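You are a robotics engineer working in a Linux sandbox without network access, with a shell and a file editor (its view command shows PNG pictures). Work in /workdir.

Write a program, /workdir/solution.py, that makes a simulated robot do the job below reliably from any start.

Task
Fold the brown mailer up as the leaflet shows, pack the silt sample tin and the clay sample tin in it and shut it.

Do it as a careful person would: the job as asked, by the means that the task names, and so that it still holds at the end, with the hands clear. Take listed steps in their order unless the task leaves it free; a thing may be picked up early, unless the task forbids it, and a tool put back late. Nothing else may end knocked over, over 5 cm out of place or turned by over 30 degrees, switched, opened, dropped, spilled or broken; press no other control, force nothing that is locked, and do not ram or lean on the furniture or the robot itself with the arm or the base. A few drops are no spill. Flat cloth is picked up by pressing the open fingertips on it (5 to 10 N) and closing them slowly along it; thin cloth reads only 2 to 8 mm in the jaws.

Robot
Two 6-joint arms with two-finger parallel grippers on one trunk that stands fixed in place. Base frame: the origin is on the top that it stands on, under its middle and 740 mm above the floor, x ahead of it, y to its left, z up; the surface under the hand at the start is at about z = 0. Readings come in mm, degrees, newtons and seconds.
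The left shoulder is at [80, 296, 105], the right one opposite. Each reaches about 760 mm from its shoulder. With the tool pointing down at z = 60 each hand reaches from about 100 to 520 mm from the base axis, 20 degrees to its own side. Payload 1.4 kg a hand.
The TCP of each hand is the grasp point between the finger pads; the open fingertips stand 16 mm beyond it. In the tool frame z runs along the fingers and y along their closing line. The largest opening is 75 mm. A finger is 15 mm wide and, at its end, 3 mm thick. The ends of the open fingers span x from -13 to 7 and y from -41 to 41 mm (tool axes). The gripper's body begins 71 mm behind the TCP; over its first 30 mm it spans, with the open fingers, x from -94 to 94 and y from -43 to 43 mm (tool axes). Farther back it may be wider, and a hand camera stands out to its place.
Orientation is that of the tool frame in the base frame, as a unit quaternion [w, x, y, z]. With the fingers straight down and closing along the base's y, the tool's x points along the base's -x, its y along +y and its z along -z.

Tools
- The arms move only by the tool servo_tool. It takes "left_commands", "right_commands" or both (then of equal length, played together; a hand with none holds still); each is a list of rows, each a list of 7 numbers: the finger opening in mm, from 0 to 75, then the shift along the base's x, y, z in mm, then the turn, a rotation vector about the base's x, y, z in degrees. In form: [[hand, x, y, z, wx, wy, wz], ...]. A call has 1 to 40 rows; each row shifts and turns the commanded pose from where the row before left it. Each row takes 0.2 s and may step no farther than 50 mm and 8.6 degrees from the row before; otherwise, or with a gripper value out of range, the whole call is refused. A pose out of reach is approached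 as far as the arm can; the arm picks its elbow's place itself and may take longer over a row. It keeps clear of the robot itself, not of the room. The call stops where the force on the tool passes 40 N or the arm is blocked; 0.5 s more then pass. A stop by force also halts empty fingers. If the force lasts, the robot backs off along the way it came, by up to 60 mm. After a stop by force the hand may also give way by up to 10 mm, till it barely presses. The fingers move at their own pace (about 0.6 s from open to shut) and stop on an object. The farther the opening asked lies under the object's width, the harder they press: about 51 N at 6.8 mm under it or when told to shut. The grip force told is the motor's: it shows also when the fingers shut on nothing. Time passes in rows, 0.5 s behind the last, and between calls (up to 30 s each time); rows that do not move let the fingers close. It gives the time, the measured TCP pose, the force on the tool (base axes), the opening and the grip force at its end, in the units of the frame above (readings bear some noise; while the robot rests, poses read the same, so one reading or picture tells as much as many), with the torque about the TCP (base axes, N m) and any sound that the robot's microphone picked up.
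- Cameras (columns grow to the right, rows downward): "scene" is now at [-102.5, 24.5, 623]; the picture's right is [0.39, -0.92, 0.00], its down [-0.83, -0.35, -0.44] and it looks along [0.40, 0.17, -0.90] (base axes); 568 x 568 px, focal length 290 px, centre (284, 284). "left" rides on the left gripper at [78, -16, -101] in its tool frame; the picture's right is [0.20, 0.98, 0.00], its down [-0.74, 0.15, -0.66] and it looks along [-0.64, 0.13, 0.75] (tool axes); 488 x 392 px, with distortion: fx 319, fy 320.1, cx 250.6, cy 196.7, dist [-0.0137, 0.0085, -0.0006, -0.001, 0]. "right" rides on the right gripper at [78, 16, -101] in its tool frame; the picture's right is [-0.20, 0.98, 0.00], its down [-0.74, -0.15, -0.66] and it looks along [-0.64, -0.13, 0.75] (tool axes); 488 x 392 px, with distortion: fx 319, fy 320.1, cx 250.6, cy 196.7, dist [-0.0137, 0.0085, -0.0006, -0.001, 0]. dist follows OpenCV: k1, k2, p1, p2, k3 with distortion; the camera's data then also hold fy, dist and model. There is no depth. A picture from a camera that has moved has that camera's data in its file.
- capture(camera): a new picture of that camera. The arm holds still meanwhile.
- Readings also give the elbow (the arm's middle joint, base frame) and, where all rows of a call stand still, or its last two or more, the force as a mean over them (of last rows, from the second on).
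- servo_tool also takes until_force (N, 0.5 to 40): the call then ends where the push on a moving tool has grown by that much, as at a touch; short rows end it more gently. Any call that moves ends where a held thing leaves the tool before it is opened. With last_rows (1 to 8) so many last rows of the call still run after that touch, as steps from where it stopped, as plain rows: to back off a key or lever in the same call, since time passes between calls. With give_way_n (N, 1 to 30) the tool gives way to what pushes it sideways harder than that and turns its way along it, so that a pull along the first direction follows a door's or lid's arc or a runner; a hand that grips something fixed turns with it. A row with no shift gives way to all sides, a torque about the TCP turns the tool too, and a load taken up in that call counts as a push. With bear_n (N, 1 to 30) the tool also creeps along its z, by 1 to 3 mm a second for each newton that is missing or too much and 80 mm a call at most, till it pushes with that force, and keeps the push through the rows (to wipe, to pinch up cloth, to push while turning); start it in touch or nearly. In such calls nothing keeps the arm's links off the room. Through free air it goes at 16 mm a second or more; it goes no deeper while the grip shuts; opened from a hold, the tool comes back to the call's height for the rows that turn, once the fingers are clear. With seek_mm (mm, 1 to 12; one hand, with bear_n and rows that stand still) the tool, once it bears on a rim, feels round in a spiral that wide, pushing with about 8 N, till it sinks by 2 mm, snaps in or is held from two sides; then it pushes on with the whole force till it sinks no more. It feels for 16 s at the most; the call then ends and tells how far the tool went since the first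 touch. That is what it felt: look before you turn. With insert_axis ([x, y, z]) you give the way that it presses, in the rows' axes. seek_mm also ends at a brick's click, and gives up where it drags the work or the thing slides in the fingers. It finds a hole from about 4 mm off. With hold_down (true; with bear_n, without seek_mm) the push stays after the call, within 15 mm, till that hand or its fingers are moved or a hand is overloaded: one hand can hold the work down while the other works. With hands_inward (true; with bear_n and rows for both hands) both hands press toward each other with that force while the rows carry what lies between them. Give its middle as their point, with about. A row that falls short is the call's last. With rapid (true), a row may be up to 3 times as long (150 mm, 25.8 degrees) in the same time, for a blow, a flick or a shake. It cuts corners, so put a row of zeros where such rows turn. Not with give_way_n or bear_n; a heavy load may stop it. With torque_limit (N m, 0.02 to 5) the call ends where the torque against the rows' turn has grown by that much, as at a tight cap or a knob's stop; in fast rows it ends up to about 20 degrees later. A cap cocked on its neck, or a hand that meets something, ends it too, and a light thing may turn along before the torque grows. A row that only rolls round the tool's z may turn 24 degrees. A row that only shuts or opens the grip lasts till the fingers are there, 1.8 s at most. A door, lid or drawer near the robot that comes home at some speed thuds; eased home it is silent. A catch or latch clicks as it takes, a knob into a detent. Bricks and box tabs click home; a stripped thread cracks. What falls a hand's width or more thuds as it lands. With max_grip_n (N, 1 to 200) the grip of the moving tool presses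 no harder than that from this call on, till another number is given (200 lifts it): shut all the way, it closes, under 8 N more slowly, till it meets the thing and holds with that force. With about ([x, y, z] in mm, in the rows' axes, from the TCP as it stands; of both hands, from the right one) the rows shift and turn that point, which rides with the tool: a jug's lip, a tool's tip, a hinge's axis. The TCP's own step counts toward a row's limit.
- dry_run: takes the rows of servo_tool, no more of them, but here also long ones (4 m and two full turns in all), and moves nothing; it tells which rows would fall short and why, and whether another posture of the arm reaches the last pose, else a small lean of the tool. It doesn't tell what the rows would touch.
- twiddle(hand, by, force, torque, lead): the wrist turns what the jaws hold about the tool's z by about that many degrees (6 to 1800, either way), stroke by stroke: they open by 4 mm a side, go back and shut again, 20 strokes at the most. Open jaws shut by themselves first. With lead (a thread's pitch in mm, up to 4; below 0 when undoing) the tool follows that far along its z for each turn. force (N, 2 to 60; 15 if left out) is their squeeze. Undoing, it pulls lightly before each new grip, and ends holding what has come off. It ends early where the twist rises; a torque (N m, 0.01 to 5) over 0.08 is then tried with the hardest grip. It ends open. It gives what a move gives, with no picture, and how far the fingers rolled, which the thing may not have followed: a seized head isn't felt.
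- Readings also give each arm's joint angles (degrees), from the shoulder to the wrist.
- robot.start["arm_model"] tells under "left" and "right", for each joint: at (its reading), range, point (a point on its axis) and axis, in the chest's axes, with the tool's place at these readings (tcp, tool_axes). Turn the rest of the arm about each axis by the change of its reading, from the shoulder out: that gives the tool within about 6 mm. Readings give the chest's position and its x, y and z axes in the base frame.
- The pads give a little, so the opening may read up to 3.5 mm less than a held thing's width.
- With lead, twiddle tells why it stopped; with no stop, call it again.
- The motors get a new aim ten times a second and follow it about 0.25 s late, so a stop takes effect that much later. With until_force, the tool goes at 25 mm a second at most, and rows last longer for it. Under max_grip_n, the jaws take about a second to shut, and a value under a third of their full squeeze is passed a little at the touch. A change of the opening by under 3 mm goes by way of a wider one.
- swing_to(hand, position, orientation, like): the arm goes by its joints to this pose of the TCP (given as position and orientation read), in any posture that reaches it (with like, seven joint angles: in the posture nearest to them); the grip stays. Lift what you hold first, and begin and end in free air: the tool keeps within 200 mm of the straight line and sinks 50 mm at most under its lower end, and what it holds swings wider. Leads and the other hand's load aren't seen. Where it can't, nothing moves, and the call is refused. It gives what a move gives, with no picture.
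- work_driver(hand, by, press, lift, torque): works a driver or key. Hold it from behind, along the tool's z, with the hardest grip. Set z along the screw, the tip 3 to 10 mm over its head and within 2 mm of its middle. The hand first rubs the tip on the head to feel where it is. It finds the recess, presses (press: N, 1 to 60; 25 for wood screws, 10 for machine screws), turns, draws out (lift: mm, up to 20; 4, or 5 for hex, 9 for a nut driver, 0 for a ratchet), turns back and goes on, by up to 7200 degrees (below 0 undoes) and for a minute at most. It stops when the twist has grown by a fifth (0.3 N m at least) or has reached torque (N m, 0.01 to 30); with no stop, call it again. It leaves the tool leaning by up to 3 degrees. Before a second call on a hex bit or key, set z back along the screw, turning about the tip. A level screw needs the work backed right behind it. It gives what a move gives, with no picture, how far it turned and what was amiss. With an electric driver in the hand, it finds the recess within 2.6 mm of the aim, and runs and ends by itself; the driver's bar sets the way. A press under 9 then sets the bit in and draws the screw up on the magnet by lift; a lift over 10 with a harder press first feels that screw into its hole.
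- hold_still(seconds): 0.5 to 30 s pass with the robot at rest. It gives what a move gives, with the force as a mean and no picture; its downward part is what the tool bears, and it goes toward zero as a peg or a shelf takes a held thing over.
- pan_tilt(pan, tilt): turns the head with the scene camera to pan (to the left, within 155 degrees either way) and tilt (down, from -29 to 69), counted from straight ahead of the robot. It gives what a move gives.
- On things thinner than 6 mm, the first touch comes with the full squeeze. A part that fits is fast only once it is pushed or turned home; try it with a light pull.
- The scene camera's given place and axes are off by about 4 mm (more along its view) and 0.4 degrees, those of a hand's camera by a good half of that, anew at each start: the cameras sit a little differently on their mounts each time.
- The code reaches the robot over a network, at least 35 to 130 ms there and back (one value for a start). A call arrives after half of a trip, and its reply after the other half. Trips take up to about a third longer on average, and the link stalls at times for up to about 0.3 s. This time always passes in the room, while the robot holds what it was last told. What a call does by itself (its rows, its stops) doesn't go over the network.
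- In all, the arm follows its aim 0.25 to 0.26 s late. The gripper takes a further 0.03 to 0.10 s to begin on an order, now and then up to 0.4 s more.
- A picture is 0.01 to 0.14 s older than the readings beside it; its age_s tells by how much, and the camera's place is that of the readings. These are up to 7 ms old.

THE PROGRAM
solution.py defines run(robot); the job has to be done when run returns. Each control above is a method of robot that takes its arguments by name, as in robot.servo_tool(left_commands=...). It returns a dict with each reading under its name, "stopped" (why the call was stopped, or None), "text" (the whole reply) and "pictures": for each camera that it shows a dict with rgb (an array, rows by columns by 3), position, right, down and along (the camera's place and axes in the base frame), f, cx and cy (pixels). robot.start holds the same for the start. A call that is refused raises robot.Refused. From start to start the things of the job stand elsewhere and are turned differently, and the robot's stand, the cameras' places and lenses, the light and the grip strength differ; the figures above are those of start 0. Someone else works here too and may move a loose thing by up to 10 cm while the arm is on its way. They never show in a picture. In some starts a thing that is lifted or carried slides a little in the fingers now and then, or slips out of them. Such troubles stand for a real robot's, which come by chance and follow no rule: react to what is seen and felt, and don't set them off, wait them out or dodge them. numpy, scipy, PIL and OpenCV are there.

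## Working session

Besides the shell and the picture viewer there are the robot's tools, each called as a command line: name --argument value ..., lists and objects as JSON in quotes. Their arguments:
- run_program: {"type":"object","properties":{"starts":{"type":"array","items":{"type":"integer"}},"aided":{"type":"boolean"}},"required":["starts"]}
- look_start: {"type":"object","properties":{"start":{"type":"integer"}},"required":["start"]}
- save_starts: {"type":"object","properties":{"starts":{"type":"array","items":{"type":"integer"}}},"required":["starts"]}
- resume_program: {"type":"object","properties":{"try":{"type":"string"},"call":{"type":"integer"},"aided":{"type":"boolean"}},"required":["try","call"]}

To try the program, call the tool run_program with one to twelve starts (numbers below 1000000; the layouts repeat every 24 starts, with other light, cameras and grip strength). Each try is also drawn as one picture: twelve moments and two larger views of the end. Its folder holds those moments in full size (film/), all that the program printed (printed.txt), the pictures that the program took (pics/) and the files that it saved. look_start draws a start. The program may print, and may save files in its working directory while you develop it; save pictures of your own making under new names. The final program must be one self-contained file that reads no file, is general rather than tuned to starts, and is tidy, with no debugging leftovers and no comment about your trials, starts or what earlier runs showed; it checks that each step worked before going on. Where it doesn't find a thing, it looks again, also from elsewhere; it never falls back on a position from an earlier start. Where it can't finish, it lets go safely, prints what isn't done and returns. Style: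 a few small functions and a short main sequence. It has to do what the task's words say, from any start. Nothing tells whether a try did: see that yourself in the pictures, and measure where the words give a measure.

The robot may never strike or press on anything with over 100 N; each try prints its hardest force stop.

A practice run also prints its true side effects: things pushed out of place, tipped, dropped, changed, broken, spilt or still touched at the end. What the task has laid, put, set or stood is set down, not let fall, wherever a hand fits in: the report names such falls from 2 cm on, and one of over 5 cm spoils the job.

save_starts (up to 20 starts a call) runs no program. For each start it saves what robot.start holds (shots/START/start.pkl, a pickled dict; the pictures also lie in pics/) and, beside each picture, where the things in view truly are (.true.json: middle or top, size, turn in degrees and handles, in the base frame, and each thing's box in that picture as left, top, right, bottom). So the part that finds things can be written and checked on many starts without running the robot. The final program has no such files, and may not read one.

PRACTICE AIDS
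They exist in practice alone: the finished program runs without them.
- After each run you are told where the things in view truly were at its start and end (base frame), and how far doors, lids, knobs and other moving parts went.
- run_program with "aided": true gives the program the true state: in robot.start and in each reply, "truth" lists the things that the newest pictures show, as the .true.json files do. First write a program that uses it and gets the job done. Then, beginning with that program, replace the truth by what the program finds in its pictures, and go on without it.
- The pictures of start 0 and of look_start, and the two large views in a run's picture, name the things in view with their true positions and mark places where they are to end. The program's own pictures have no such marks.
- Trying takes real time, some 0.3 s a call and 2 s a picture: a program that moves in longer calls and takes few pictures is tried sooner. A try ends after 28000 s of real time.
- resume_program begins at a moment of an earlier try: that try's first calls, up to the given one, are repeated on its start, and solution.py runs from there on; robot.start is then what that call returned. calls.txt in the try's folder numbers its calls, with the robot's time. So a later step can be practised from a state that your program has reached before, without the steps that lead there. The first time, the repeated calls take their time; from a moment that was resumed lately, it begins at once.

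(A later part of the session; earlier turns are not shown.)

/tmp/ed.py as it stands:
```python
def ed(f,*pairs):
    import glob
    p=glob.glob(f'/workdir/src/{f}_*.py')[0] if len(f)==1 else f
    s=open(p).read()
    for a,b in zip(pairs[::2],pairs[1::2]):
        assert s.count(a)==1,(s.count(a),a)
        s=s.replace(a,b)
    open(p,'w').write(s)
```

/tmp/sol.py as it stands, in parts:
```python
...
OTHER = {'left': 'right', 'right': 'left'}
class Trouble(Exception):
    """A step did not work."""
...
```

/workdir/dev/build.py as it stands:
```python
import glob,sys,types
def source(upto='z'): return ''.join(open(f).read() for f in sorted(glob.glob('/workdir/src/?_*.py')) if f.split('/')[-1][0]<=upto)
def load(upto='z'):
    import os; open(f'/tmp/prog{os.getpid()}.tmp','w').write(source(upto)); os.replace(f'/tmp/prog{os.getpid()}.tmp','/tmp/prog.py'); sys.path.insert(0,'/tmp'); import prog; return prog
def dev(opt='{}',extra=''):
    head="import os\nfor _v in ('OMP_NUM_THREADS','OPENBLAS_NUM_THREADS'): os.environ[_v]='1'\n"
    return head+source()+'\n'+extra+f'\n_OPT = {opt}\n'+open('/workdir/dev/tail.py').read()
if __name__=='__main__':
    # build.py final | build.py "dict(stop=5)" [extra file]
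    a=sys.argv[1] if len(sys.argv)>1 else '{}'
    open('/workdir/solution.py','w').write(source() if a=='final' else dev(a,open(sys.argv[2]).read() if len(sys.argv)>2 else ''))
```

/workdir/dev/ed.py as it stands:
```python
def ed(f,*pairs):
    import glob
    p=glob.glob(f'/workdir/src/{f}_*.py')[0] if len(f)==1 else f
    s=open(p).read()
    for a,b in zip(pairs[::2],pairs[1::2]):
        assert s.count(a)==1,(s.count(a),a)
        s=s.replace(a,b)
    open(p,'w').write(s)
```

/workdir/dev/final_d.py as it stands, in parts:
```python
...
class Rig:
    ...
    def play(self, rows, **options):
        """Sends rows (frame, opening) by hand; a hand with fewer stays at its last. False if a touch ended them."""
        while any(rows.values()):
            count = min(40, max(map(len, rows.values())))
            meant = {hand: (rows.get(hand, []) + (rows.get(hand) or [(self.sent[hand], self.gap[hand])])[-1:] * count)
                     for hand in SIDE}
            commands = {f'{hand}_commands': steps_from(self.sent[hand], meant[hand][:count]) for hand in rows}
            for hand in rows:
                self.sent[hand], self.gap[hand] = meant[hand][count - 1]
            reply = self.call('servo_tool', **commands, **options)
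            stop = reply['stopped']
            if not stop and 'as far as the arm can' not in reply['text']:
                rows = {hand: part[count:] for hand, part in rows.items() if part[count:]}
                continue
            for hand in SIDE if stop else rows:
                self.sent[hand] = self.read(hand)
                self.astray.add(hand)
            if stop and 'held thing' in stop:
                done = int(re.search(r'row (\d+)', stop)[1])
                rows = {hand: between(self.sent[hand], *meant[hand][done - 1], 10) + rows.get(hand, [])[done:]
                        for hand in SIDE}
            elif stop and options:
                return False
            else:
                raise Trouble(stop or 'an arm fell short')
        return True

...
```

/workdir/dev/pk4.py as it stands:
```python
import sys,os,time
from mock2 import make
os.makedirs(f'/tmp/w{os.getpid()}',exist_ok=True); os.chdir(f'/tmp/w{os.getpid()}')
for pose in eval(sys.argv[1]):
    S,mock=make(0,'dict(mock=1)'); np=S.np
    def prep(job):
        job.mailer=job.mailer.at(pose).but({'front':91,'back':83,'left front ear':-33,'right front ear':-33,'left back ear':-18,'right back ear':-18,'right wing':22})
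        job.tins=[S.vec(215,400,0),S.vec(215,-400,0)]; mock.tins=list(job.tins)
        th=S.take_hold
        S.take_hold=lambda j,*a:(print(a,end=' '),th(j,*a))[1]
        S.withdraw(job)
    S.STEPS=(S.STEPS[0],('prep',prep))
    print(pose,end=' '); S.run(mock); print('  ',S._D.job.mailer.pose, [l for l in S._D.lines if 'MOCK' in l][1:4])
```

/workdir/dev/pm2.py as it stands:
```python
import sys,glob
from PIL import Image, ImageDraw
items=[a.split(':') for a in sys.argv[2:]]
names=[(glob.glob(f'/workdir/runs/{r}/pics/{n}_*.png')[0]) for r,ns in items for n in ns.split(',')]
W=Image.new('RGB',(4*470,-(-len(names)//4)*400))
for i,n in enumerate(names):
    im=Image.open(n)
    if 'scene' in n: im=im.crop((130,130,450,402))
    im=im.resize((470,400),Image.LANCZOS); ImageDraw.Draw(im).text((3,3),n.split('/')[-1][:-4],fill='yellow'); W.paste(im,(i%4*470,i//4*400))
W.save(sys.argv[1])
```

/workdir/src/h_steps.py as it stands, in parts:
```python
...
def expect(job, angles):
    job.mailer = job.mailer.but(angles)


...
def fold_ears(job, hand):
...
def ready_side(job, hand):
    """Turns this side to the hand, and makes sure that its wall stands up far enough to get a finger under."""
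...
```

run_program --starts '[228,229,230,231,232,233,234,235,236,237]'

```text
start 228: the program ran to its end; ended at 1319 s after 676 calls; force stops 0; side effects: none; picture: runs/104_start228/film.png
truly, at the start (base frame, mm): brown mailer middle [148.0, -65.0, 2.0], turned -87.0 degrees; silt sample tin middle [154.0, 216.0, 12.0], turned 161.0 degrees; brown mailer inside top [152.0, -65.0, 3.0], turned -87.0 degrees; clay sample tin middle [126.0, -531.0, 12.0], turned 21.0 degrees; brown mailer right lid wing middle [315.0, -153.0, 2.0], turned to 0.0 degrees (shut 90.0, open 0.0); brown mailer right back ear middle [233.0, -169.0, 2.0], turned to 0.0 degrees (shut 90.0, open 0.0); mailer leaflet middle [521.0, -55.0, 133.0], turned -93.0 degrees; brown mailer tuck flap middle [385.0, -53.0, 2.0], turned to -0.0 degrees (shut 90.0, open 0.0); brown mailer right inner wall middle [157.0, -242.0, 2.0], turned to 0.0 degrees (shut 90.0, open 0.0); brown mailer lid middle [309.0, -57.0, 2.0], turned to -0.0 degrees (shut 90.0, open 0.0); brown mailer right wall top middle [155.0, -212.0, 2.0], turned to 0.0 degrees (shut 90.0, open 0.0); brown mailer left lid wing middle [305.0, 40.0, 2.0], turned to 0.0 degrees (shut 90.0, open 0.0); brown mailer right outer wall middle [154.0, -181.0, 2.0], turned to -0.0 degrees (shut 90.0, open 0.0); brown mailer back wall middle [229.0, -61.0, 2.0], turned to -0.0 degrees (shut 90.0, open 0.0); brown mailer left back ear middle [222.0, 48.0, 2.0], turned to 0.0 degrees (shut 90.0, open 0.0); brown mailer left inner wall middle [138.0, 112.0, 2.0], turned to 0.0 degrees (shut 90.0, open 0.0)
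truly, at the end (base frame, mm): brown mailer middle [219.0, -47.0, 2.0], turned -94.0 degrees; silt sample tin middle [214.0, -76.0, 15.0], turned 61.0 degrees; brown mailer right wall top middle [214.0, -132.0, 57.0], turned to 80.2 degrees (shut 90.0, open 0.0); brown mailer right outer wall middle [214.0, -135.0, 29.0], turned to 89.6 degrees (shut 90.0, open 0.0); brown mailer right inner wall middle [214.0, -128.0, 31.0], turned to 98.9 degrees (shut 90.0, open 0.0); brown mailer lid middle [220.0, -47.0, 54.0], turned to 91.1 degrees (shut 90.0, open 0.0); brown mailer left wall top middle [225.0, 38.0, 57.0], turned to 82.0 degrees (shut 90.0, open 0.0); brown mailer left outer wall middle [225.0, 41.0, 29.0], turned to 89.5 degrees (shut 90.0, open 0.0); brown mailer left inner wall middle [224.0, 34.0, 30.0], turned to 97.1 degrees (shut 90.0, open 0.0); mailer leaflet middle [521.0, -55.0, 133.0], turned -93.0 degrees; brown mailer front wall middle [165.0, -44.0, 29.0], turned to 89.0 degrees (shut 90.0, open 0.0)
truly, parts that move: brown mailer right lid wing turns from 90 (shut) to 0 (open) degrees: 0 at the start, -33.9 to 162 on the way, 95.9 at the end; brown mailer right back ear turns from 90 (shut) to 0 (open) degrees: 0 at the start, -67.9 to 153.2 on the way, 89.5 at the end; brown mailer tuck flap turns from 90 (shut) to 0 (open) degrees: -0 at the start, -0 to 116.5 on the way, 88.4 at the end; brown mailer right inner wall turns from 90 (shut) to 0 (open) degrees: 0 at the start, 0 to 111.1 on the way, 98.9 at the end; brown mailer lid turns from 90 (shut) to 0 (open) degrees: -0 at the start, -7.9 to 91.1 on the way, 91.1 at the end; brown mailer right wall top turns from 90 (shut) to 0 (open) degrees: 0 at the start, 0 to 80.2 on the way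, 80.2 at the end; brown mailer left lid wing turns from 90 (shut) to 0 (open) degrees: 0 at the start, 0 to 164.1 on the way, 94.5 at the end; brown mailer right outer wall turns from 90 (shut) to 0 (open) degrees: -0 at the start, -0 to 90.5 on the way, 89.6 at the end
The mailer is folded, packed and shut.

start 229: the program ran to its end; ended at 1139 s after 617 calls; force stops 0; side effects: none; picture: runs/104_start229/film.png
truly, at the start (base frame, mm): brown mailer middle [139.0, -136.0, 2.0], turned 72.0 degrees; silt sample tin middle [51.0, -484.0, 12.0], turned -137.0 degrees; brown mailer inside top [135.0, -135.0, 3.0], turned 72.0 degrees; clay sample tin middle [84.0, 113.0, 12.0], turned 32.0 degrees; brown mailer left front ear middle [181.0, -264.0, 2.0], turned to -0.0 degrees (shut 90.0, open 0.0); brown mailer front wall middle [216.0, -161.0, 2.0], turned to 0.0 degrees (shut 90.0, open 0.0); brown mailer right front ear middle [249.0, -58.0, 2.0], turned to -0.0 degrees (shut 90.0, open 0.0); brown mailer left outer wall middle [102.0, -246.0, 2.0], turned to -0.0 degrees (shut 90.0, open 0.0); brown mailer left wall top middle [93.0, -275.0, 2.0], turned to 0.0 degrees (shut 90.0, open 0.0); brown mailer left inner wall middle [83.0, -304.0, 2.0], turned to 0.0 degrees (shut 90.0, open 0.0); brown mailer right inner wall middle [194.0, 33.0, 2.0], turned to 0.0 degrees (shut 90.0, open 0.0); brown mailer right outer wall middle [175.0, -26.0, 2.0], turned to -0.0 degrees (shut 90.0, open 0.0); brown mailer right wall top middle [184.0, 4.0, 2.0], turned to 0.0 degrees (shut 90.0, open 0.0); brown mailer left back ear middle [29.0, -214.0, 2.0], turned to 0.0 degrees (shut 90.0, open 0.0); brown mailer back wall middle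 [61.0, -110.0, 2.0], turned to -0.0 degrees (shut 90.0, open 0.0); brown mailer right back ear middle [96.0, -8.0, 2.0], turned to 0.0 degrees (shut 90.0, open 0.0)
truly, at the end (base frame, mm): brown mailer middle [238.0, -90.0, 2.0], turned -7.0 degrees; silt sample tin middle [51.0, -484.0, 12.0], turned -137.0 degrees; brown mailer inside top [239.0, -86.0, 3.0], turned -7.0 degrees; clay sample tin middle [210.0, 380.0, 12.0], turned 32.0 degrees; brown mailer right inner wall middle [371.0, -107.0, 64.0], turned to 22.0 degrees (shut 90.0, open 0.0); brown mailer right front ear middle [319.0, -131.0, 28.0], turned to 89.2 degrees (shut 90.0, open 0.0); brown mailer tuck flap middle [246.0, -29.0, 185.0], turned to -0.0 degrees (shut 90.0, open 0.0); brown mailer front wall middle [231.0, -144.0, 29.0], turned to 90.1 degrees (shut 90.0, open 0.0); brown mailer right lid wing middle [342.0, -42.0, 110.0], turned to -6.0 degrees (shut 90.0, open 0.0); brown mailer right wall top middle [373.0, -108.0, 34.0], turned to 42.6 degrees (shut 90.0, open 0.0); brown mailer lid middle [246.0, -32.0, 109.0], turned to 0.8 degrees (shut 90.0, open 0.0); brown mailer right outer wall middle [349.0, -105.0, 16.0], turned to 31.8 degrees (shut 90.0, open 0.0); brown mailer right back ear middle [327.0, -70.0, 29.0], turned to 89.2 degrees (shut 90.0, open 0.0); brown mailer left front ear middle [145.0, -109.0, 28.0], turned to 77.3 degrees (shut 90.0, open 0.0); brown mailer back wall middle [245.0, -35.0, 29.0], turned to 86.9 degrees (shut 90.0, open 0.0); brown mailer left lid wing middle [150.0, -19.0, 110.0], turned to 0.3 degrees (shut 90.0, open 0.0)
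truly, parts that move: brown mailer left front ear turns from 90 (shut) to 0 (open) degrees: -0 at the start, -65.2 to 159.5 on the way, 77.3 at the end; brown mailer front wall turns from 90 (shut) to 0 (open) degrees: 0 at the start, -0.2 to 156.8 on the way, 90.1 at the end; brown mailer right front ear turns from 90 (shut) to 0 (open) degrees: -0 at the start, -65.2 to 160.1 on the way, 89.2 at the end; brown mailer left outer wall turns from 90 (shut) to 0 (open) degrees: -0 at the start, -0.1 to 1.7 on the way, 0.1 at the end; brown mailer left wall top turns from 90 (shut) to 0 (open) degrees: 0 at the start, -0.9 to 0.1 on the way, -0.7 at the end; brown mailer left inner wall turns from 90 (shut) to 0 (open) degrees: 0 at the start, 0 to 1 on the way, 0.7 at the end; brown mailer right inner wall turns from 90 (shut) to 0 (open) degrees: 0 at the start, 0 to 47.2 on the way, 22 at the end; brown mailer right outer wall turns from 90 (shut) to 0 (open) degrees: -0 at the start, -0 to 90.6 on the way, 31.8 at the end
Stopped because no free way is found for the right arm. Not done: locking the right side, locking the left side, packing the tins, folding the flap and right wing, folding the left wing, shutting the lid, putting the leaflet back

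start 230: the program ran to its end; ended at 1183 s after 620 calls; force stops 0; side effects: none; picture: runs/104_start230/film.png
truly, at the start (base frame, mm): brown mailer middle [173.0, 141.0, 2.0], turned -114.0 degrees; silt sample tin middle [103.0, 499.0, 12.0], turned -31.0 degrees; brown mailer inside top [176.0, 140.0, 3.0], turned -114.0 degrees; clay sample tin middle [294.0, -195.0, 12.0], turned 76.0 degrees; mailer leaflet middle [521.0, 225.0, 133.0], turned -80.0 degrees; brown mailer left lid wing middle [360.0, 164.0, 2.0], turned to 0.0 degrees (shut 90.0, open 0.0); brown mailer left back ear middle [290.0, 208.0, 2.0], turned to 0.0 degrees (shut 90.0, open 0.0); brown mailer left inner wall middle [245.0, 303.0, 2.0], turned to 0.0 degrees (shut 90.0, open 0.0); brown mailer left wall top middle [232.0, 276.0, 2.0], turned to 0.0 degrees (shut 90.0, open 0.0); brown mailer left outer wall middle [220.0, 247.0, 2.0], turned to -0.0 degrees (shut 90.0, open 0.0); brown mailer lid middle [320.0, 76.0, 2.0], turned to -0.0 degrees (shut 90.0, open 0.0); brown mailer back wall middle [247.0, 108.0, 2.0], turned to -0.0 degrees (shut 90.0, open 0.0); brown mailer tuck flap middle [390.0, 45.0, 2.0], turned to -0.0 degrees (shut 90.0, open 0.0); brown mailer left front ear middle [143.0, 273.0, 2.0], turned to -0.0 degrees (shut 90.0, open 0.0); brown mailer right lid wing middle [282.0, -13.0, 2.0], turned to 0.0 degrees (shut 90.0, open 0.0); brown mailer front wall middle [98.0, 174.0, 2.0], turned to 0.0 degrees (shut 90.0, open 0.0)
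truly, at the end (base frame, mm): silt sample tin middle [219.0, -72.0, 15.0], turned 95.0 degrees; brown mailer right wall top middle [220.0, -127.0, 57.0], turned to 80.6 degrees (shut 90.0, open 0.0); brown mailer right inner wall middle [220.0, -124.0, 31.0], turned to 98.5 degrees (shut 90.0, open 0.0); mailer leaflet middle [521.0, 225.0, 133.0], turned -80.0 degrees; brown mailer left wall top middle [230.0, 43.0, 57.0], turned to 81.4 degrees (shut 90.0, open 0.0); brown mailer lid middle [225.0, -42.0, 54.0], turned to 91.1 degrees (shut 90.0, open 0.0); brown mailer left inner wall middle [230.0, 39.0, 31.0], turned to 97.7 degrees (shut 90.0, open 0.0); brown mailer front wall middle [170.0, -39.0, 29.0], turned to 89.0 degrees (shut 90.0, open 0.0)
truly, parts that move: brown mailer left lid wing turns from 90 (shut) to 0 (open) degrees: 0 at the start, 0 to 164.4 on the way, 97.5 at the end; brown mailer left back ear turns from 90 (shut) to 0 (open) degrees: 0 at the start, -26.6 to 152.2 on the way, 89.5 at the end; brown mailer left inner wall turns from 90 (shut) to 0 (open) degrees: 0 at the start, 0 to 106.9 on the way, 97.7 at the end; brown mailer left wall top turns from 90 (shut) to 0 (open) degrees: 0 at the start, -0.9 to 90.7 on the way, 81.4 at the end; brown mailer left outer wall turns from 90 (shut) to 0 (open) degrees: -0 at the start, -0.1 to 90.6 on the way, 89.6 at the end; brown mailer lid turns from 90 (shut) to 0 (open) degrees: -0 at the start, -3.6 to 91.1 on the way, 91.1 at the end; brown mailer back wall turns from 90 (shut) to 0 (open) degrees: -0 at the start, -0 to 147.3 on the way, 91.4 at the end; brown mailer tuck flap turns from 90 (shut) to 0 (open) degrees: -0 at the start, -1.1 to 112.1 on the way, 88.4 at the end
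The mailer is folded, packed and shut.

start 231: the program ran to its end; ended at 1218 s after 625 calls; force stops 0; side effects: none; picture: runs/104_start231/film.png
truly, at the start (base frame, mm): brown mailer middle [182.0, -96.0, 2.0], turned -54.0 degrees; silt sample tin middle [234.0, 309.0, 12.0], turned 36.0 degrees; brown mailer inside top [185.0, -94.0, 3.0], turned -54.0 degrees; clay sample tin middle [96.0, -450.0, 12.0], turned 126.0 degrees; mailer leaflet middle [508.0, -157.0, 133.0], turned -95.0 degrees; brown mailer right inner wall middle [287.0, -239.0, 2.0], turned to 0.0 degrees (shut 90.0, open 0.0); brown mailer right wall top middle [269.0, -215.0, 2.0], turned to 0.0 degrees (shut 90.0, open 0.0); brown mailer right back ear middle [311.0, -137.0, 2.0], turned to 0.0 degrees (shut 90.0, open 0.0); brown mailer right outer wall middle [251.0, -190.0, 2.0], turned to -0.0 degrees (shut 90.0, open 0.0); brown mailer right lid wing middle [370.0, -79.0, 2.0], turned to 0.0 degrees (shut 90.0, open 0.0); brown mailer right front ear middle [182.0, -231.0, 2.0], turned to -0.0 degrees (shut 90.0, open 0.0); brown mailer tuck flap middle [374.0, 44.0, 2.0], turned to -0.0 degrees (shut 90.0, open 0.0); brown mailer left lid wing middle [256.0, 78.0, 2.0], turned to 0.0 degrees (shut 90.0, open 0.0); brown mailer back wall middle [248.0, -48.0, 2.0], turned to -0.0 degrees (shut 90.0, open 0.0); brown mailer lid middle [312.0, -1.0, 2.0], turned to -0.0 degrees (shut 90.0, open 0.0); brown mailer front wall middle [117.0, -144.0, 2.0], turned to 0.0 degrees (shut 90.0, open 0.0)
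truly, at the end (base frame, mm): silt sample tin middle [220.0, -75.0, 15.0], turned 43.0 degrees; brown mailer right wall top middle [219.0, -133.0, 57.0], turned to 80.9 degrees (shut 90.0, open 0.0); brown mailer right inner wall middle [220.0, -129.0, 31.0], turned to 98.2 degrees (shut 90.0, open 0.0); mailer leaflet middle [508.0, -157.0, 133.0], turned -95.0 degrees; brown mailer lid middle [226.0, -48.0, 54.0], turned to 91.1 degrees (shut 90.0, open 0.0); brown mailer left wall top middle [232.0, 37.0, 57.0], turned to 82.4 degrees (shut 90.0, open 0.0); brown mailer left outer wall middle [232.0, 41.0, 29.0], turned to 89.5 degrees (shut 90.0, open 0.0); brown mailer left inner wall middle [231.0, 34.0, 30.0], turned to 96.8 degrees (shut 90.0, open 0.0); brown mailer front wall middle [171.0, -44.0, 29.0], turned to 89.0 degrees (shut 90.0, open 0.0)
truly, parts that move: brown mailer right inner wall turns from 90 (shut) to 0 (open) degrees: 0 at the start, -0.3 to 110.7 on the way, 98.2 at the end; brown mailer right wall top turns from 90 (shut) to 0 (open) degrees: 0 at the start, -0.1 to 83.2 on the way, 80.9 at the end; brown mailer right back ear turns from 90 (shut) to 0 (open) degrees: 0 at the start, -42.2 to 164 on the way, 89.5 at the end; brown mailer right outer wall turns from 90 (shut) to 0 (open) degrees: -0 at the start, -0 to 90.8 on the way, 89.6 at the end; brown mailer right lid wing turns from 90 (shut) to 0 (open) degrees: 0 at the start, -34.2 to 164.1 on the way, 95.2 at the end; brown mailer right front ear turns from 90 (shut) to 0 (open) degrees: -0 at the start, -75 to 100.9 on the way, 89.5 at the end; brown mailer tuck flap turns from 90 (shut) to 0 (open) degrees: -0 at the start, -0.6 to 112 on the way, 88.4 at the end; brown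 mailer left lid wing turns from 90 (shut) to 0 (open) degrees: 0 at the start, 0 to 163.6 on the way, 94.2 at the end
The mailer is folded, packed and shut.

start 232: the program ran to its end; ended at 954 s after 530 calls; force stops 0; side effects: none; picture: runs/104_start232/film.png
truly, at the start (base frame, mm): brown mailer middle [120.0, 101.0, 2.0], turned -95.0 degrees; silt sample tin middle [156.0, 460.0, 12.0], turned -62.0 degrees; brown mailer inside top [124.0, 101.0, 3.0], turned -95.0 degrees; clay sample tin middle [58.0, -170.0, 12.0], turned 152.0 degrees; brown mailer left lid wing middle [290.0, 184.0, 2.0], turned to 0.0 degrees (shut 90.0, open 0.0); brown mailer left back ear middle [209.0, 202.0, 2.0], turned to 0.0 degrees (shut 90.0, open 0.0); brown mailer tuck flap middle [357.0, 81.0, 2.0], turned to -0.0 degrees (shut 90.0, open 0.0); mailer leaflet middle [519.0, 67.0, 133.0], turned -86.0 degrees; brown mailer lid middle [281.0, 87.0, 2.0], turned to -0.0 degrees (shut 90.0, open 0.0); brown mailer left inner wall middle [135.0, 277.0, 2.0], turned to 0.0 degrees (shut 90.0, open 0.0); brown mailer left wall top middle [132.0, 247.0, 2.0], turned to 0.0 degrees (shut 90.0, open 0.0); brown mailer left outer wall middle [130.0, 217.0, 2.0], turned to -0.0 degrees (shut 90.0, open 0.0); brown mailer back wall middle [201.0, 94.0, 2.0], turned to -0.0 degrees (shut 90.0, open 0.0); brown mailer right lid wing middle [274.0, -9.0, 2.0], turned to 0.0 degrees (shut 90.0, open 0.0); brown mailer right back ear middle [191.0, -14.0, 2.0], turned to 0.0 degrees (shut 90.0, open 0.0); brown mailer left front ear middle [49.0, 216.0, 2.0], turned to -0.0 degrees (shut 90.0, open 0.0)
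truly, at the end (base frame, mm): brown mailer middle [254.0, 11.0, 2.0], turned -62.0 degrees; brown mailer inside top [258.0, 13.0, 3.0], turned -62.0 degrees; clay sample tin middle [231.0, -371.0, 12.0], turned 151.0 degrees; brown mailer left lid wing middle [266.0, 127.0, 109.0], turned to 0.2 degrees (shut 90.0, open 0.0); brown mailer tuck flap middle [318.0, 46.0, 184.0], turned to 0.1 degrees (shut 90.0, open 0.0); brown mailer right lid wing middle [360.0, -42.0, 109.0], turned to -5.7 degrees (shut 90.0, open 0.0); brown mailer right inner wall middle [338.0, -145.0, 4.0], turned to 1.3 degrees (shut 90.0, open 0.0); brown mailer lid middle [312.0, 42.0, 108.0], turned to 0.6 degrees (shut 90.0, open 0.0); brown mailer right front ear middle [267.0, -102.0, 27.0], turned to 26.8 degrees (shut 90.0, open 0.0); brown mailer right wall top middle [324.0, -118.0, 2.0], turned to 1.3 degrees (shut 90.0, open 0.0); brown mailer left back ear middle [244.0, 101.0, 30.0], turned to 91.4 degrees (shut 90.0, open 0.0); brown mailer right outer wall middle [309.0, -91.0, 2.0], turned to 0.8 degrees (shut 90.0, open 0.0); brown mailer left inner wall middle [170.0, 167.0, 8.0], turned to 1.3 degrees (shut 90.0, open 0.0); brown mailer right back ear middle [322.0, -44.0, 30.0], turned to 101.3 degrees (shut 90.0, open 0.0); brown mailer left wall top middle [185.0, 140.0, 5.0], turned to 1.2 degrees (shut 90.0, open 0.0); brown mailer left outer wall middle [199.0, 113.0, 3.0], turned to 3.5 degrees (shut 90.0, open 0.0)
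truly, parts that move: brown mailer left lid wing turns from 90 (shut) to 0 (open) degrees: 0 at the start, 0 to 0.3 on the way, 0.2 at the end; brown mailer left back ear turns from 90 (shut) to 0 (open) degrees: 0 at the start, -48.4 to 154.7 on the way, 91.4 at the end; brown mailer tuck flap turns from 90 (shut) to 0 (open) degrees: -0 at the start, -0 to 0.1 on the way, 0.1 at the end; brown mailer lid turns from 90 (shut) to 0 (open) degrees: -0 at the start, -3.6 to 12.3 on the way, 0.6 at the end; brown mailer left inner wall turns from 90 (shut) to 0 (open) degrees: 0 at the start, 0 to 1.3 on the way, 1.3 at the end; brown mailer left wall top turns from 90 (shut) to 0 (open) degrees: 0 at the start, -0.9 to 1.3 on the way, 1.2 at the end; brown mailer left outer wall turns from 90 (shut) to 0 (open) degrees: -0 at the start, -0.1 to 3.7 on the way, 3.5 at the end; brown mailer back wall turns from 90 (shut) to 0 (open) degrees: -0 at the start, -0 to 153.2 on the way, 83.7 at the end
Stopped because the right side wall does not stay up. Not done: locking the right side, locking the left side, packing the tins, folding the flap and right wing, folding the left wing, shutting the lid, putting the leaflet back

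start 233: the program ran to its end; ended at 1236 s after 655 calls; force stops 0; side effects: none; picture: runs/104_start233/film.png
truly, at the start (base frame, mm): brown mailer middle [127.0, -135.0, 2.0], turned -86.0 degrees; silt sample tin middle [238.0, 113.0, 12.0], turned 122.0 degrees; brown mailer inside top [131.0, -135.0, 3.0], turned -86.0 degrees; clay sample tin middle [303.0, -383.0, 12.0], turned 15.0 degrees; brown mailer right lid wing middle [296.0, -221.0, 2.0], turned to 0.0 degrees (shut 90.0, open 0.0); brown mailer right back ear middle [214.0, -238.0, 2.0], turned to 0.0 degrees (shut 90.0, open 0.0); brown mailer right inner wall middle [139.0, -312.0, 2.0], turned to 0.0 degrees (shut 90.0, open 0.0); brown mailer right wall top middle [137.0, -282.0, 2.0], turned to 0.0 degrees (shut 90.0, open 0.0); mailer leaflet middle [495.0, -193.0, 133.0], turned -103.0 degrees; brown mailer lid middle [288.0, -125.0, 2.0], turned to -0.0 degrees (shut 90.0, open 0.0); brown mailer right outer wall middle [135.0, -251.0, 2.0], turned to -0.0 degrees (shut 90.0, open 0.0); brown mailer tuck flap middle [364.0, -120.0, 2.0], turned to -0.0 degrees (shut 90.0, open 0.0); brown mailer back wall middle [209.0, -130.0, 2.0], turned to -0.0 degrees (shut 90.0, open 0.0); brown mailer right front ear middle [54.0, -249.0, 2.0], turned to -0.0 degrees (shut 90.0, open 0.0); brown mailer left lid wing middle [283.0, -28.0, 2.0], turned to 0.0 degrees (shut 90.0, open 0.0); brown mailer left back ear middle [200.0, -22.0, 2.0], turned to 0.0 degrees (shut 90.0, open 0.0)
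truly, at the end (base frame, mm): silt sample tin middle [211.0, -72.0, 15.0], turned -172.0 degrees; brown mailer right wall top middle [211.0, -130.0, 57.0], turned to 80.2 degrees (shut 90.0, open 0.0); mailer leaflet middle [495.0, -193.0, 133.0], turned -103.0 degrees; brown mailer right outer wall middle [211.0, -134.0, 29.0], turned to 89.6 degrees (shut 90.0, open 0.0); brown mailer right inner wall middle [211.0, -127.0, 31.0], turned to 99.0 degrees (shut 90.0, open 0.0); brown mailer left wall top middle [221.0, 40.0, 57.0], turned to 83.0 degrees (shut 90.0, open 0.0); brown mailer lid middle [216.0, -45.0, 54.0], turned to 91.1 degrees (shut 90.0, open 0.0); brown mailer left outer wall middle [221.0, 43.0, 29.0], turned to 89.5 degrees (shut 90.0, open 0.0); brown mailer left inner wall middle [221.0, 36.0, 30.0], turned to 96.2 degrees (shut 90.0, open 0.0); brown mailer front wall middle [162.0, -42.0, 29.0], turned to 89.0 degrees (shut 90.0, open 0.0)
truly, parts that move: brown mailer right lid wing turns from 90 (shut) to 0 (open) degrees: 0 at the start, -33.7 to 166.5 on the way, 96.8 at the end; brown mailer right back ear turns from 90 (shut) to 0 (open) degrees: 0 at the start, -44.8 to 159.1 on the way, 89.5 at the end; brown mailer right inner wall turns from 90 (shut) to 0 (open) degrees: 0 at the start, 0 to 110.3 on the way, 99 at the end; brown mailer right wall top turns from 90 (shut) to 0 (open) degrees: 0 at the start, 0 to 80.2 on the way, 80.2 at the end; brown mailer lid turns from 90 (shut) to 0 (open) degrees: -0 at the start, -3.1 to 91.1 on the way, 91.1 at the end; brown mailer right outer wall turns from 90 (shut) to 0 (open) degrees: -0 at the start, -0 to 90.6 on the way, 89.6 at the end; brown mailer tuck flap turns from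 90 (shut) to 0 (open) degrees: -0 at the start, -0 to 111.7 on the way, 88.4 at the end; brown mailer back wall turns from 90 (shut) to 0 (open) degrees: -0 at the start, -0 to 152.2 on the way, 91.4 at the end
The mailer is folded, packed and shut.

start 234: the program ran to its end; ended at 1152 s after 622 calls; force stops 0; side effects: none; picture: runs/104_start234/film.png
truly, at the start (base frame, mm): brown mailer middle [149.0, 2.0, 2.0], turned -61.0 degrees; silt sample tin middle [273.0, 283.0, 12.0], turned -64.0 degrees; brown mailer inside top [152.0, 4.0, 3.0], turned -61.0 degrees; clay sample tin middle [274.0, -199.0, 12.0], turned -17.0 degrees; brown mailer tuck flap middle [357.0, 117.0, 2.0], turned to -0.0 degrees (shut 90.0, open 0.0); brown mailer left lid wing middle [244.0, 165.0, 2.0], turned to 0.0 degrees (shut 90.0, open 0.0); brown mailer right inner wall middle [234.0, -153.0, 2.0], turned to 0.0 degrees (shut 90.0, open 0.0); brown mailer lid middle [290.0, 80.0, 2.0], turned to -0.0 degrees (shut 90.0, open 0.0); brown mailer right wall top middle [220.0, -126.0, 2.0], turned to 0.0 degrees (shut 90.0, open 0.0); mailer leaflet middle [522.0, 22.0, 133.0], turned -93.0 degrees; brown mailer right back ear middle [271.0, -54.0, 2.0], turned to 0.0 degrees (shut 90.0, open 0.0); brown mailer right outer wall middle [205.0, -99.0, 2.0], turned to -0.0 degrees (shut 90.0, open 0.0); brown mailer left back ear middle [167.0, 136.0, 2.0], turned to 0.0 degrees (shut 90.0, open 0.0); brown mailer right lid wing middle [338.0, -5.0, 2.0], turned to 0.0 degrees (shut 90.0, open 0.0); brown mailer back wall middle [220.0, 42.0, 2.0], turned to -0.0 degrees (shut 90.0, open 0.0); brown mailer right front ear middle [131.0, -131.0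, 2.0], turned to -0.0 degrees (shut 90.0, open 0.0)
truly, at the end (base frame, mm): silt sample tin middle [207.0, -66.0, 15.0], turned -23.0 degrees; brown mailer right wall top middle [205.0, -129.0, 57.0], turned to 80.0 degrees (shut 90.0, open 0.0); brown mailer right inner wall middle [205.0, -125.0, 31.0], turned to 99.1 degrees (shut 90.0, open 0.0); brown mailer lid middle [211.0, -44.0, 54.0], turned to 91.1 degrees (shut 90.0, open 0.0); brown mailer left wall top middle [216.0, 41.0, 57.0], turned to 82.7 degrees (shut 90.0, open 0.0); brown mailer left outer wall middle [216.0, 45.0, 29.0], turned to 89.5 degrees (shut 90.0, open 0.0); brown mailer left inner wall middle [216.0, 37.0, 30.0], turned to 96.5 degrees (shut 90.0, open 0.0); brown mailer front wall middle [156.0, -40.0, 29.0], turned to 89.0 degrees (shut 90.0, open 0.0); mailer leaflet middle [522.0, 22.0, 133.0], turned -93.0 degrees
truly, parts that move: brown mailer tuck flap turns from 90 (shut) to 0 (open) degrees: -0 at the start, -1 to 112.6 on the way, 88.4 at the end; brown mailer left lid wing turns from 90 (shut) to 0 (open) degrees: 0 at the start, 0 to 161.4 on the way, 95.1 at the end; brown mailer right inner wall turns from 90 (shut) to 0 (open) degrees: 0 at the start, 0 to 110.7 on the way, 99.1 at the end; brown mailer lid turns from 90 (shut) to 0 (open) degrees: -0 at the start, -3.4 to 91.1 on the way, 91.1 at the end; brown mailer right wall top turns from 90 (shut) to 0 (open) degrees: 0 at the start, -0.1 to 89 on the way, 80 at the end; brown mailer right back ear turns from 90 (shut) to 0 (open) degrees: 0 at the start, -24.2 to 151.7 on the way, 89.4 at the end; brown mailer right outer wall turns from 90 (shut) to 0 (open) degrees: -0 at the start, -0 to 90.8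 on the way, 89.6 at the end; brown mailer left back ear turns from 90 (shut) to 0 (open) degrees: 0 at the start, -24.2 to 152.5 on the way, 89.5 at the end
The mailer is folded, packed and shut.

start 235: the program ran to its end; ended at 1305 s after 698 calls; force stops 0; side effects: none; picture: runs/104_start235/film.png
truly, at the start (base frame, mm): brown mailer middle [146.0, 71.0, 2.0], turned 103.0 degrees; silt sample tin middle [2.0, -144.0, 12.0], turned -56.0 degrees; brown mailer inside top [142.0, 70.0, 3.0], turned 103.0 degrees; clay sample tin middle [217.0, 324.0, 12.0], turned -33.0 degrees; brown mailer right front ear middle [200.0, 194.0, 2.0], turned to -0.0 degrees (shut 90.0, open 0.0); brown mailer front wall middle [225.0, 89.0, 2.0], turned to 0.0 degrees (shut 90.0, open 0.0); brown mailer left inner wall middle [184.0, -102.0, 2.0], turned to 0.0 degrees (shut 90.0, open 0.0); brown mailer right inner wall middle [107.0, 244.0, 2.0], turned to 0.0 degrees (shut 90.0, open 0.0); brown mailer right wall top middle [114.0, 214.0, 2.0], turned to 0.0 degrees (shut 90.0, open 0.0); brown mailer right outer wall middle [120.0, 184.0, 2.0], turned to -0.0 degrees (shut 90.0, open 0.0); brown mailer left wall top middle [178.0, -72.0, 2.0], turned to 0.0 degrees (shut 90.0, open 0.0); brown mailer left front ear middle [248.0, -17.0, 2.0], turned to -0.0 degrees (shut 90.0, open 0.0); brown mailer left outer wall middle [171.0, -42.0, 2.0], turned to -0.0 degrees (shut 90.0, open 0.0); brown mailer right back ear middle [44.0, 159.0, 2.0], turned to 0.0 degrees (shut 90.0, open 0.0); brown mailer left back ear middle [91.0, -53.0, 2.0], turned to 0.0 degrees (shut 90.0, open 0.0); brown mailer back wall middle [66.0, 53.0, 2.0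], turned to -0.0 degrees (shut 90.0, open 0.0)
truly, at the end (base frame, mm): clay sample tin middle [203.0, -80.0, 15.0], turned -26.0 degrees; brown mailer right wall top middle [202.0, -135.0, 57.0], turned to 80.8 degrees (shut 90.0, open 0.0); brown mailer right inner wall middle [202.0, -131.0, 31.0], turned to 98.4 degrees (shut 90.0, open 0.0); brown mailer lid middle [208.0, -50.0, 54.0], turned to 91.1 degrees (shut 90.0, open 0.0); brown mailer left wall top middle [213.0, 35.0, 57.0], turned to 80.9 degrees (shut 90.0, open 0.0); brown mailer left outer wall middle [213.0, 38.0, 29.0], turned to 89.6 degrees (shut 90.0, open 0.0); brown mailer left inner wall middle [213.0, 31.0, 31.0], turned to 98.3 degrees (shut 90.0, open 0.0); brown mailer front wall middle [153.0, -47.0, 29.0], turned to 89.0 degrees (shut 90.0, open 0.0)
truly, parts that move: brown mailer right front ear turns from 90 (shut) to 0 (open) degrees: -0 at the start, -69.8 to 154.2 on the way, 89.5 at the end; brown mailer front wall turns from 90 (shut) to 0 (open) degrees: 0 at the start, -0.2 to 158.2 on the way, 89 at the end; brown mailer left inner wall turns from 90 (shut) to 0 (open) degrees: 0 at the start, 0 to 110.8 on the way, 98.3 at the end; brown mailer right inner wall turns from 90 (shut) to 0 (open) degrees: 0 at the start, 0 to 109.9 on the way, 98.4 at the end; brown mailer right wall top turns from 90 (shut) to 0 (open) degrees: 0 at the start, -0.1 to 80.8 on the way, 80.8 at the end; brown mailer right outer wall turns from 90 (shut) to 0 (open) degrees: -0 at the start, -0 to 90.5 on the way, 89.6 at the end; brown mailer left wall top turns from 90 (shut) to 0 (open) degrees: 0 at the start, -0.9 to 83.3 on the way, 80.9 at the end; brown mailer left front ear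 turns from 90 (shut) to 0 (open) degrees: -0 at the start, -69.8 to 157.7 on the way, 89.5 at the end
The mailer is folded, packed and shut.

start 236: the program ran to its end; ended at 1208 s after 622 calls; force stops 0; side effects: none; picture: runs/104_start236/film.png
truly, at the start (base frame, mm): brown mailer middle [140.0, 89.0, 2.0], turned -111.0 degrees; silt sample tin middle [301.0, 538.0, 12.0], turned 54.0 degrees; brown mailer inside top [144.0, 87.0, 3.0], turned -111.0 degrees; clay sample tin middle [114.0, -144.0, 12.0], turned -12.0 degrees; brown mailer right lid wing middle [257.0, -59.0, 2.0], turned to 0.0 degrees (shut 90.0, open 0.0); brown mailer tuck flap middle [362.0, 5.0, 2.0], turned to -0.0 degrees (shut 90.0, open 0.0); brown mailer left inner wall middle [203.0, 254.0, 2.0], turned to 0.0 degrees (shut 90.0, open 0.0); brown mailer left wall top middle [192.0, 226.0, 2.0], turned to 0.0 degrees (shut 90.0, open 0.0); brown mailer right back ear middle [176.0, -41.0, 2.0], turned to 0.0 degrees (shut 90.0, open 0.0); brown mailer left front ear middle [103.0, 219.0, 2.0], turned to -0.0 degrees (shut 90.0, open 0.0); brown mailer lid middle [291.0, 32.0, 2.0], turned to -0.0 degrees (shut 90.0, open 0.0); brown mailer left outer wall middle [181.0, 197.0, 2.0], turned to -0.0 degrees (shut 90.0, open 0.0); mailer leaflet middle [514.0, 83.0, 133.0], turned -84.0 degrees; brown mailer right inner wall middle [77.0, -77.0, 2.0], turned to 0.0 degrees (shut 90.0, open 0.0); brown mailer right wall top middle [88.0, -49.0, 2.0], turned to 0.0 degrees (shut 90.0, open 0.0); brown mailer back wall middle [216.0, 60.0, 2.0], turned to -0.0 degrees (shut 90.0, open 0.0)
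truly, at the end (base frame, mm): silt sample tin middle [206.0, -76.0, 15.0], turned 29.0 degrees; brown mailer right wall top middle [208.0, -129.0, 57.0], turned to 79.9 degrees (shut 90.0, open 0.0); brown mailer right inner wall middle [208.0, -125.0, 31.0], turned to 99.2 degrees (shut 90.0, open 0.0); brown mailer lid middle [213.0, -44.0, 54.0], turned to 91.1 degrees (shut 90.0, open 0.0); brown mailer left wall top middle [217.0, 41.0, 57.0], turned to 82.4 degrees (shut 90.0, open 0.0); mailer leaflet middle [514.0, 83.0, 133.0], turned -84.0 degrees; brown mailer left outer wall middle [217.0, 45.0, 29.0], turned to 89.5 degrees (shut 90.0, open 0.0); brown mailer left inner wall middle [217.0, 37.0, 30.0], turned to 96.8 degrees (shut 90.0, open 0.0); brown mailer front wall middle [158.0, -41.0, 29.0], turned to 89.0 degrees (shut 90.0, open 0.0)
truly, parts that move: brown mailer right lid wing turns from 90 (shut) to 0 (open) degrees: 0 at the start, -34.1 to 162.7 on the way, 96.6 at the end; brown mailer tuck flap turns from 90 (shut) to 0 (open) degrees: -0 at the start, -0.9 to 111 on the way, 88.4 at the end; brown mailer left inner wall turns from 90 (shut) to 0 (open) degrees: 0 at the start, 0 to 106.8 on the way, 96.8 at the end; brown mailer left wall top turns from 90 (shut) to 0 (open) degrees: 0 at the start, -0.9 to 83.1 on the way, 82.4 at the end; brown mailer right back ear turns from 90 (shut) to 0 (open) degrees: 0 at the start, -35.6 to 148.7 on the way, 89.4 at the end; brown mailer left front ear turns from 90 (shut) to 0 (open) degrees: -0 at the start, -68.7 to 157.8 on the way, 89.5 at the end; brown mailer lid turns from 90 (shut) to 0 (open) degrees: -0 at the start, -0.1 to 91.2 on the way, 91.1 at the end; brown mailer left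 outer wall turns from 90 (shut) to 0 (open) degrees: -0 at the start, -0.1 to 90.5 on the way, 89.5 at the end
The mailer is folded, packed and shut.

start 237: the program ran to its end; ended at 1325 s after 672 calls; force stops 0; side effects: none; picture: runs/104_start237/film.png
truly, at the start (base frame, mm): brown mailer middle [281.0, -305.0, 2.0], turned -79.0 degrees; silt sample tin middle [126.0, -89.0, 12.0], turned -70.0 degrees; brown mailer inside top [285.0, -304.0, 3.0], turned -79.0 degrees; clay sample tin middle [408.0, -582.0, 12.0], turned 132.0 degrees; brown mailer right front ear middle [222.0, -427.0, 2.0], turned to -0.0 degrees (shut 90.0, open 0.0); brown mailer right inner wall middle [313.0, -479.0, 2.0], turned to 0.0 degrees (shut 90.0, open 0.0); brown mailer right wall top middle [308.0, -450.0, 2.0], turned to 0.0 degrees (shut 90.0, open 0.0); brown mailer right outer wall middle [302.0, -419.0, 2.0], turned to -0.0 degrees (shut 90.0, open 0.0); brown mailer front wall middle [201.0, -320.0, 2.0], turned to 0.0 degrees (shut 90.0, open 0.0); brown mailer right back ear middle [380.0, -397.0, 2.0], turned to 0.0 degrees (shut 90.0, open 0.0); mailer leaflet middle [496.0, -51.0, 133.0], turned -34.0 degrees; brown mailer back wall middle [361.0, -290.0, 2.0], turned to -0.0 degrees (shut 90.0, open 0.0); brown mailer left front ear middle [183.0, -213.0, 2.0], turned to -0.0 degrees (shut 90.0, open 0.0); brown mailer right lid wing middle [458.0, -371.0, 2.0], turned to 0.0 degrees (shut 90.0, open 0.0); brown mailer left outer wall middle [260.0, -191.0, 2.0], turned to -0.0 degrees (shut 90.0, open 0.0); brown mailer lid middle [440.0, -276.0, 2.0], turned to -0.0 degrees (shut 90.0, open 0.0)
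truly, at the end (base frame, mm): silt sample tin middle [193.0, -70.0, 15.0], turned 38.0 degrees; brown mailer right wall top middle [191.0, -126.0, 57.0], turned to 80.1 degrees (shut 90.0, open 0.0); brown mailer right outer wall middle [191.0, -129.0, 29.0], turned to 89.6 degrees (shut 90.0, open 0.0); brown mailer right inner wall middle [192.0, -122.0, 31.0], turned to 99.0 degrees (shut 90.0, open 0.0); brown mailer left wall top middle [201.0, 44.0, 57.0], turned to 81.7 degrees (shut 90.0, open 0.0); brown mailer lid middle [196.0, -41.0, 54.0], turned to 91.1 degrees (shut 90.0, open 0.0); mailer leaflet middle [497.0, -60.0, 133.0], turned -34.0 degrees; brown mailer left outer wall middle [201.0, 48.0, 29.0], turned to 89.5 degrees (shut 90.0, open 0.0); brown mailer left inner wall middle [201.0, 41.0, 31.0], turned to 97.5 degrees (shut 90.0, open 0.0); brown mailer front wall middle [142.0, -38.0, 29.0], turned to 89.0 degrees (shut 90.0, open 0.0)
truly, parts that move: brown mailer right front ear turns from 90 (shut) to 0 (open) degrees: -0 at the start, -60.9 to 155.2 on the way, 89.5 at the end; brown mailer right inner wall turns from 90 (shut) to 0 (open) degrees: 0 at the start, 0 to 111 on the way, 99 at the end; brown mailer right wall top turns from 90 (shut) to 0 (open) degrees: 0 at the start, 0 to 84.5 on the way, 80.1 at the end; brown mailer right outer wall turns from 90 (shut) to 0 (open) degrees: -0 at the start, -0 to 90.5 on the way, 89.6 at the end; brown mailer front wall turns from 90 (shut) to 0 (open) degrees: 0 at the start, 0 to 155.4 on the way, 89 at the end; brown mailer right back ear turns from 90 (shut) to 0 (open) degrees: 0 at the start, -58 to 152.5 on the way, 89.5 at the end; brown mailer back wall turns from 90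 (shut) to 0 (open) degrees: -0 at the start, -0 to 156 on the way, 91.4 at the end; brown mailer left front ear turns from 90 (shut) to 0 (open) degrees: -0 at the start, -60.9 to 164.1 on the way, 89.5 at the end
The mailer is folded, packed and shut.
```

```bash
cd /workdir/dev; python3 - <<'EOF'
from ed import ed
ed('h', """    if job.mailer[wall] < 20:
        raise Trouble(f'the {hand} side wall does not stay up')
""", """    if job.mailer[wall] < 20:
        expect(job, {f'{hand} front ear': 30})  # an ear that lies over the wall keeps it down
        raise Trouble(f'the {hand} side wall does not stay up')
""", """    holder = OTHER[hand]
    ready_side(job, hand)
""", """    holder = OTHER[hand]
    if job.mailer[f'{hand} front ear'] < 80:
        fold_ears(job, hand)
    ready_side(job, hand)
""")
EOF
python3 build.py final; cd ..; L=$(ls runs/104_start229/pics | grep png | sort -n | tail -n 20 | cut -d_ -f1 | tr '\n' ' '); echo $L; python3 dev/pm2.py /tmp/a.png 104_start229:$(echo $L | cut -d' ' -f1,3,5,6,7,8,9,10,11,12,14,20 | tr ' ' ','); tail -n 60 runs/104_start229/calls.txt | tr '\n' ';' | sed 's/servo_tool/S/g'; cd dev; timeout 25 python3 pk4.py "[(238,-90,-7)]"
```

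```text
579 580 583 586 593 594 597 602 613 616 619 623 626 629 632 636 639 643 644 645
558 1025.4 s capture;559 1029.8 s S;560 1035.3 s hold_still;561 1038.7 s S;562 1041.3 s S;563 1041.7 s dry_run;564 1045.7 s S;565 1045.7 s capture;566 1045.9 s capture;567 1050.3 s dry_run;568 1054.4 s S;569 1054.5 s capture;570 1057.5 s S;571 1058.9 s S;572 1059.0 s dry_run;573 1059.7 s S;574 1059.8 s capture;575 1066.8 s S;576 1071.5 s S;577 1072.3 s S;578 1075.1 s S;579 1085.5 s dry_run;580 1093.8 s S;581 1094.6 s swing_to;582 1094.7 s dry_run;583 1096.9 s S;584 1097.7 s swing_to;585 1097.7 s capture;586 1098.1 s dry_run;587 1102.5 s S;588 1102.5 s capture;589 1105.5 s S;590 1106.8 s S;591 1106.8 s capture;592 1109.6 s S;593 1109.7 s dry_run;594 1113.5 s S;595 1113.6 s capture;596 1113.9 s dry_run;597 1114.9 s S;598 1114.9 s capture;599 1115.5 s dry_run;600 1116.9 s S;601 1116.9 s capture;602 1117.5 s dry_run;603 1118.8 s S;604 1118.9 s capture;605 1121.7 s S;606 1121.8 s dry_run;607 1125.3 s S;608 1125.4 s capture;609 1125.9 s dry_run;610 1130.5 s S;611 1130.5 s capture;612 1133.1 s S;613 1133.2 s dry_run;614 1137.8 s S;615 1137.8 s capture;616 1138.4 s capture;617 1139.0 s capture;(238, -90, -7) ('left', 50, 30) ALL OK 21.2 
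   [195.   0. -90.] []
```

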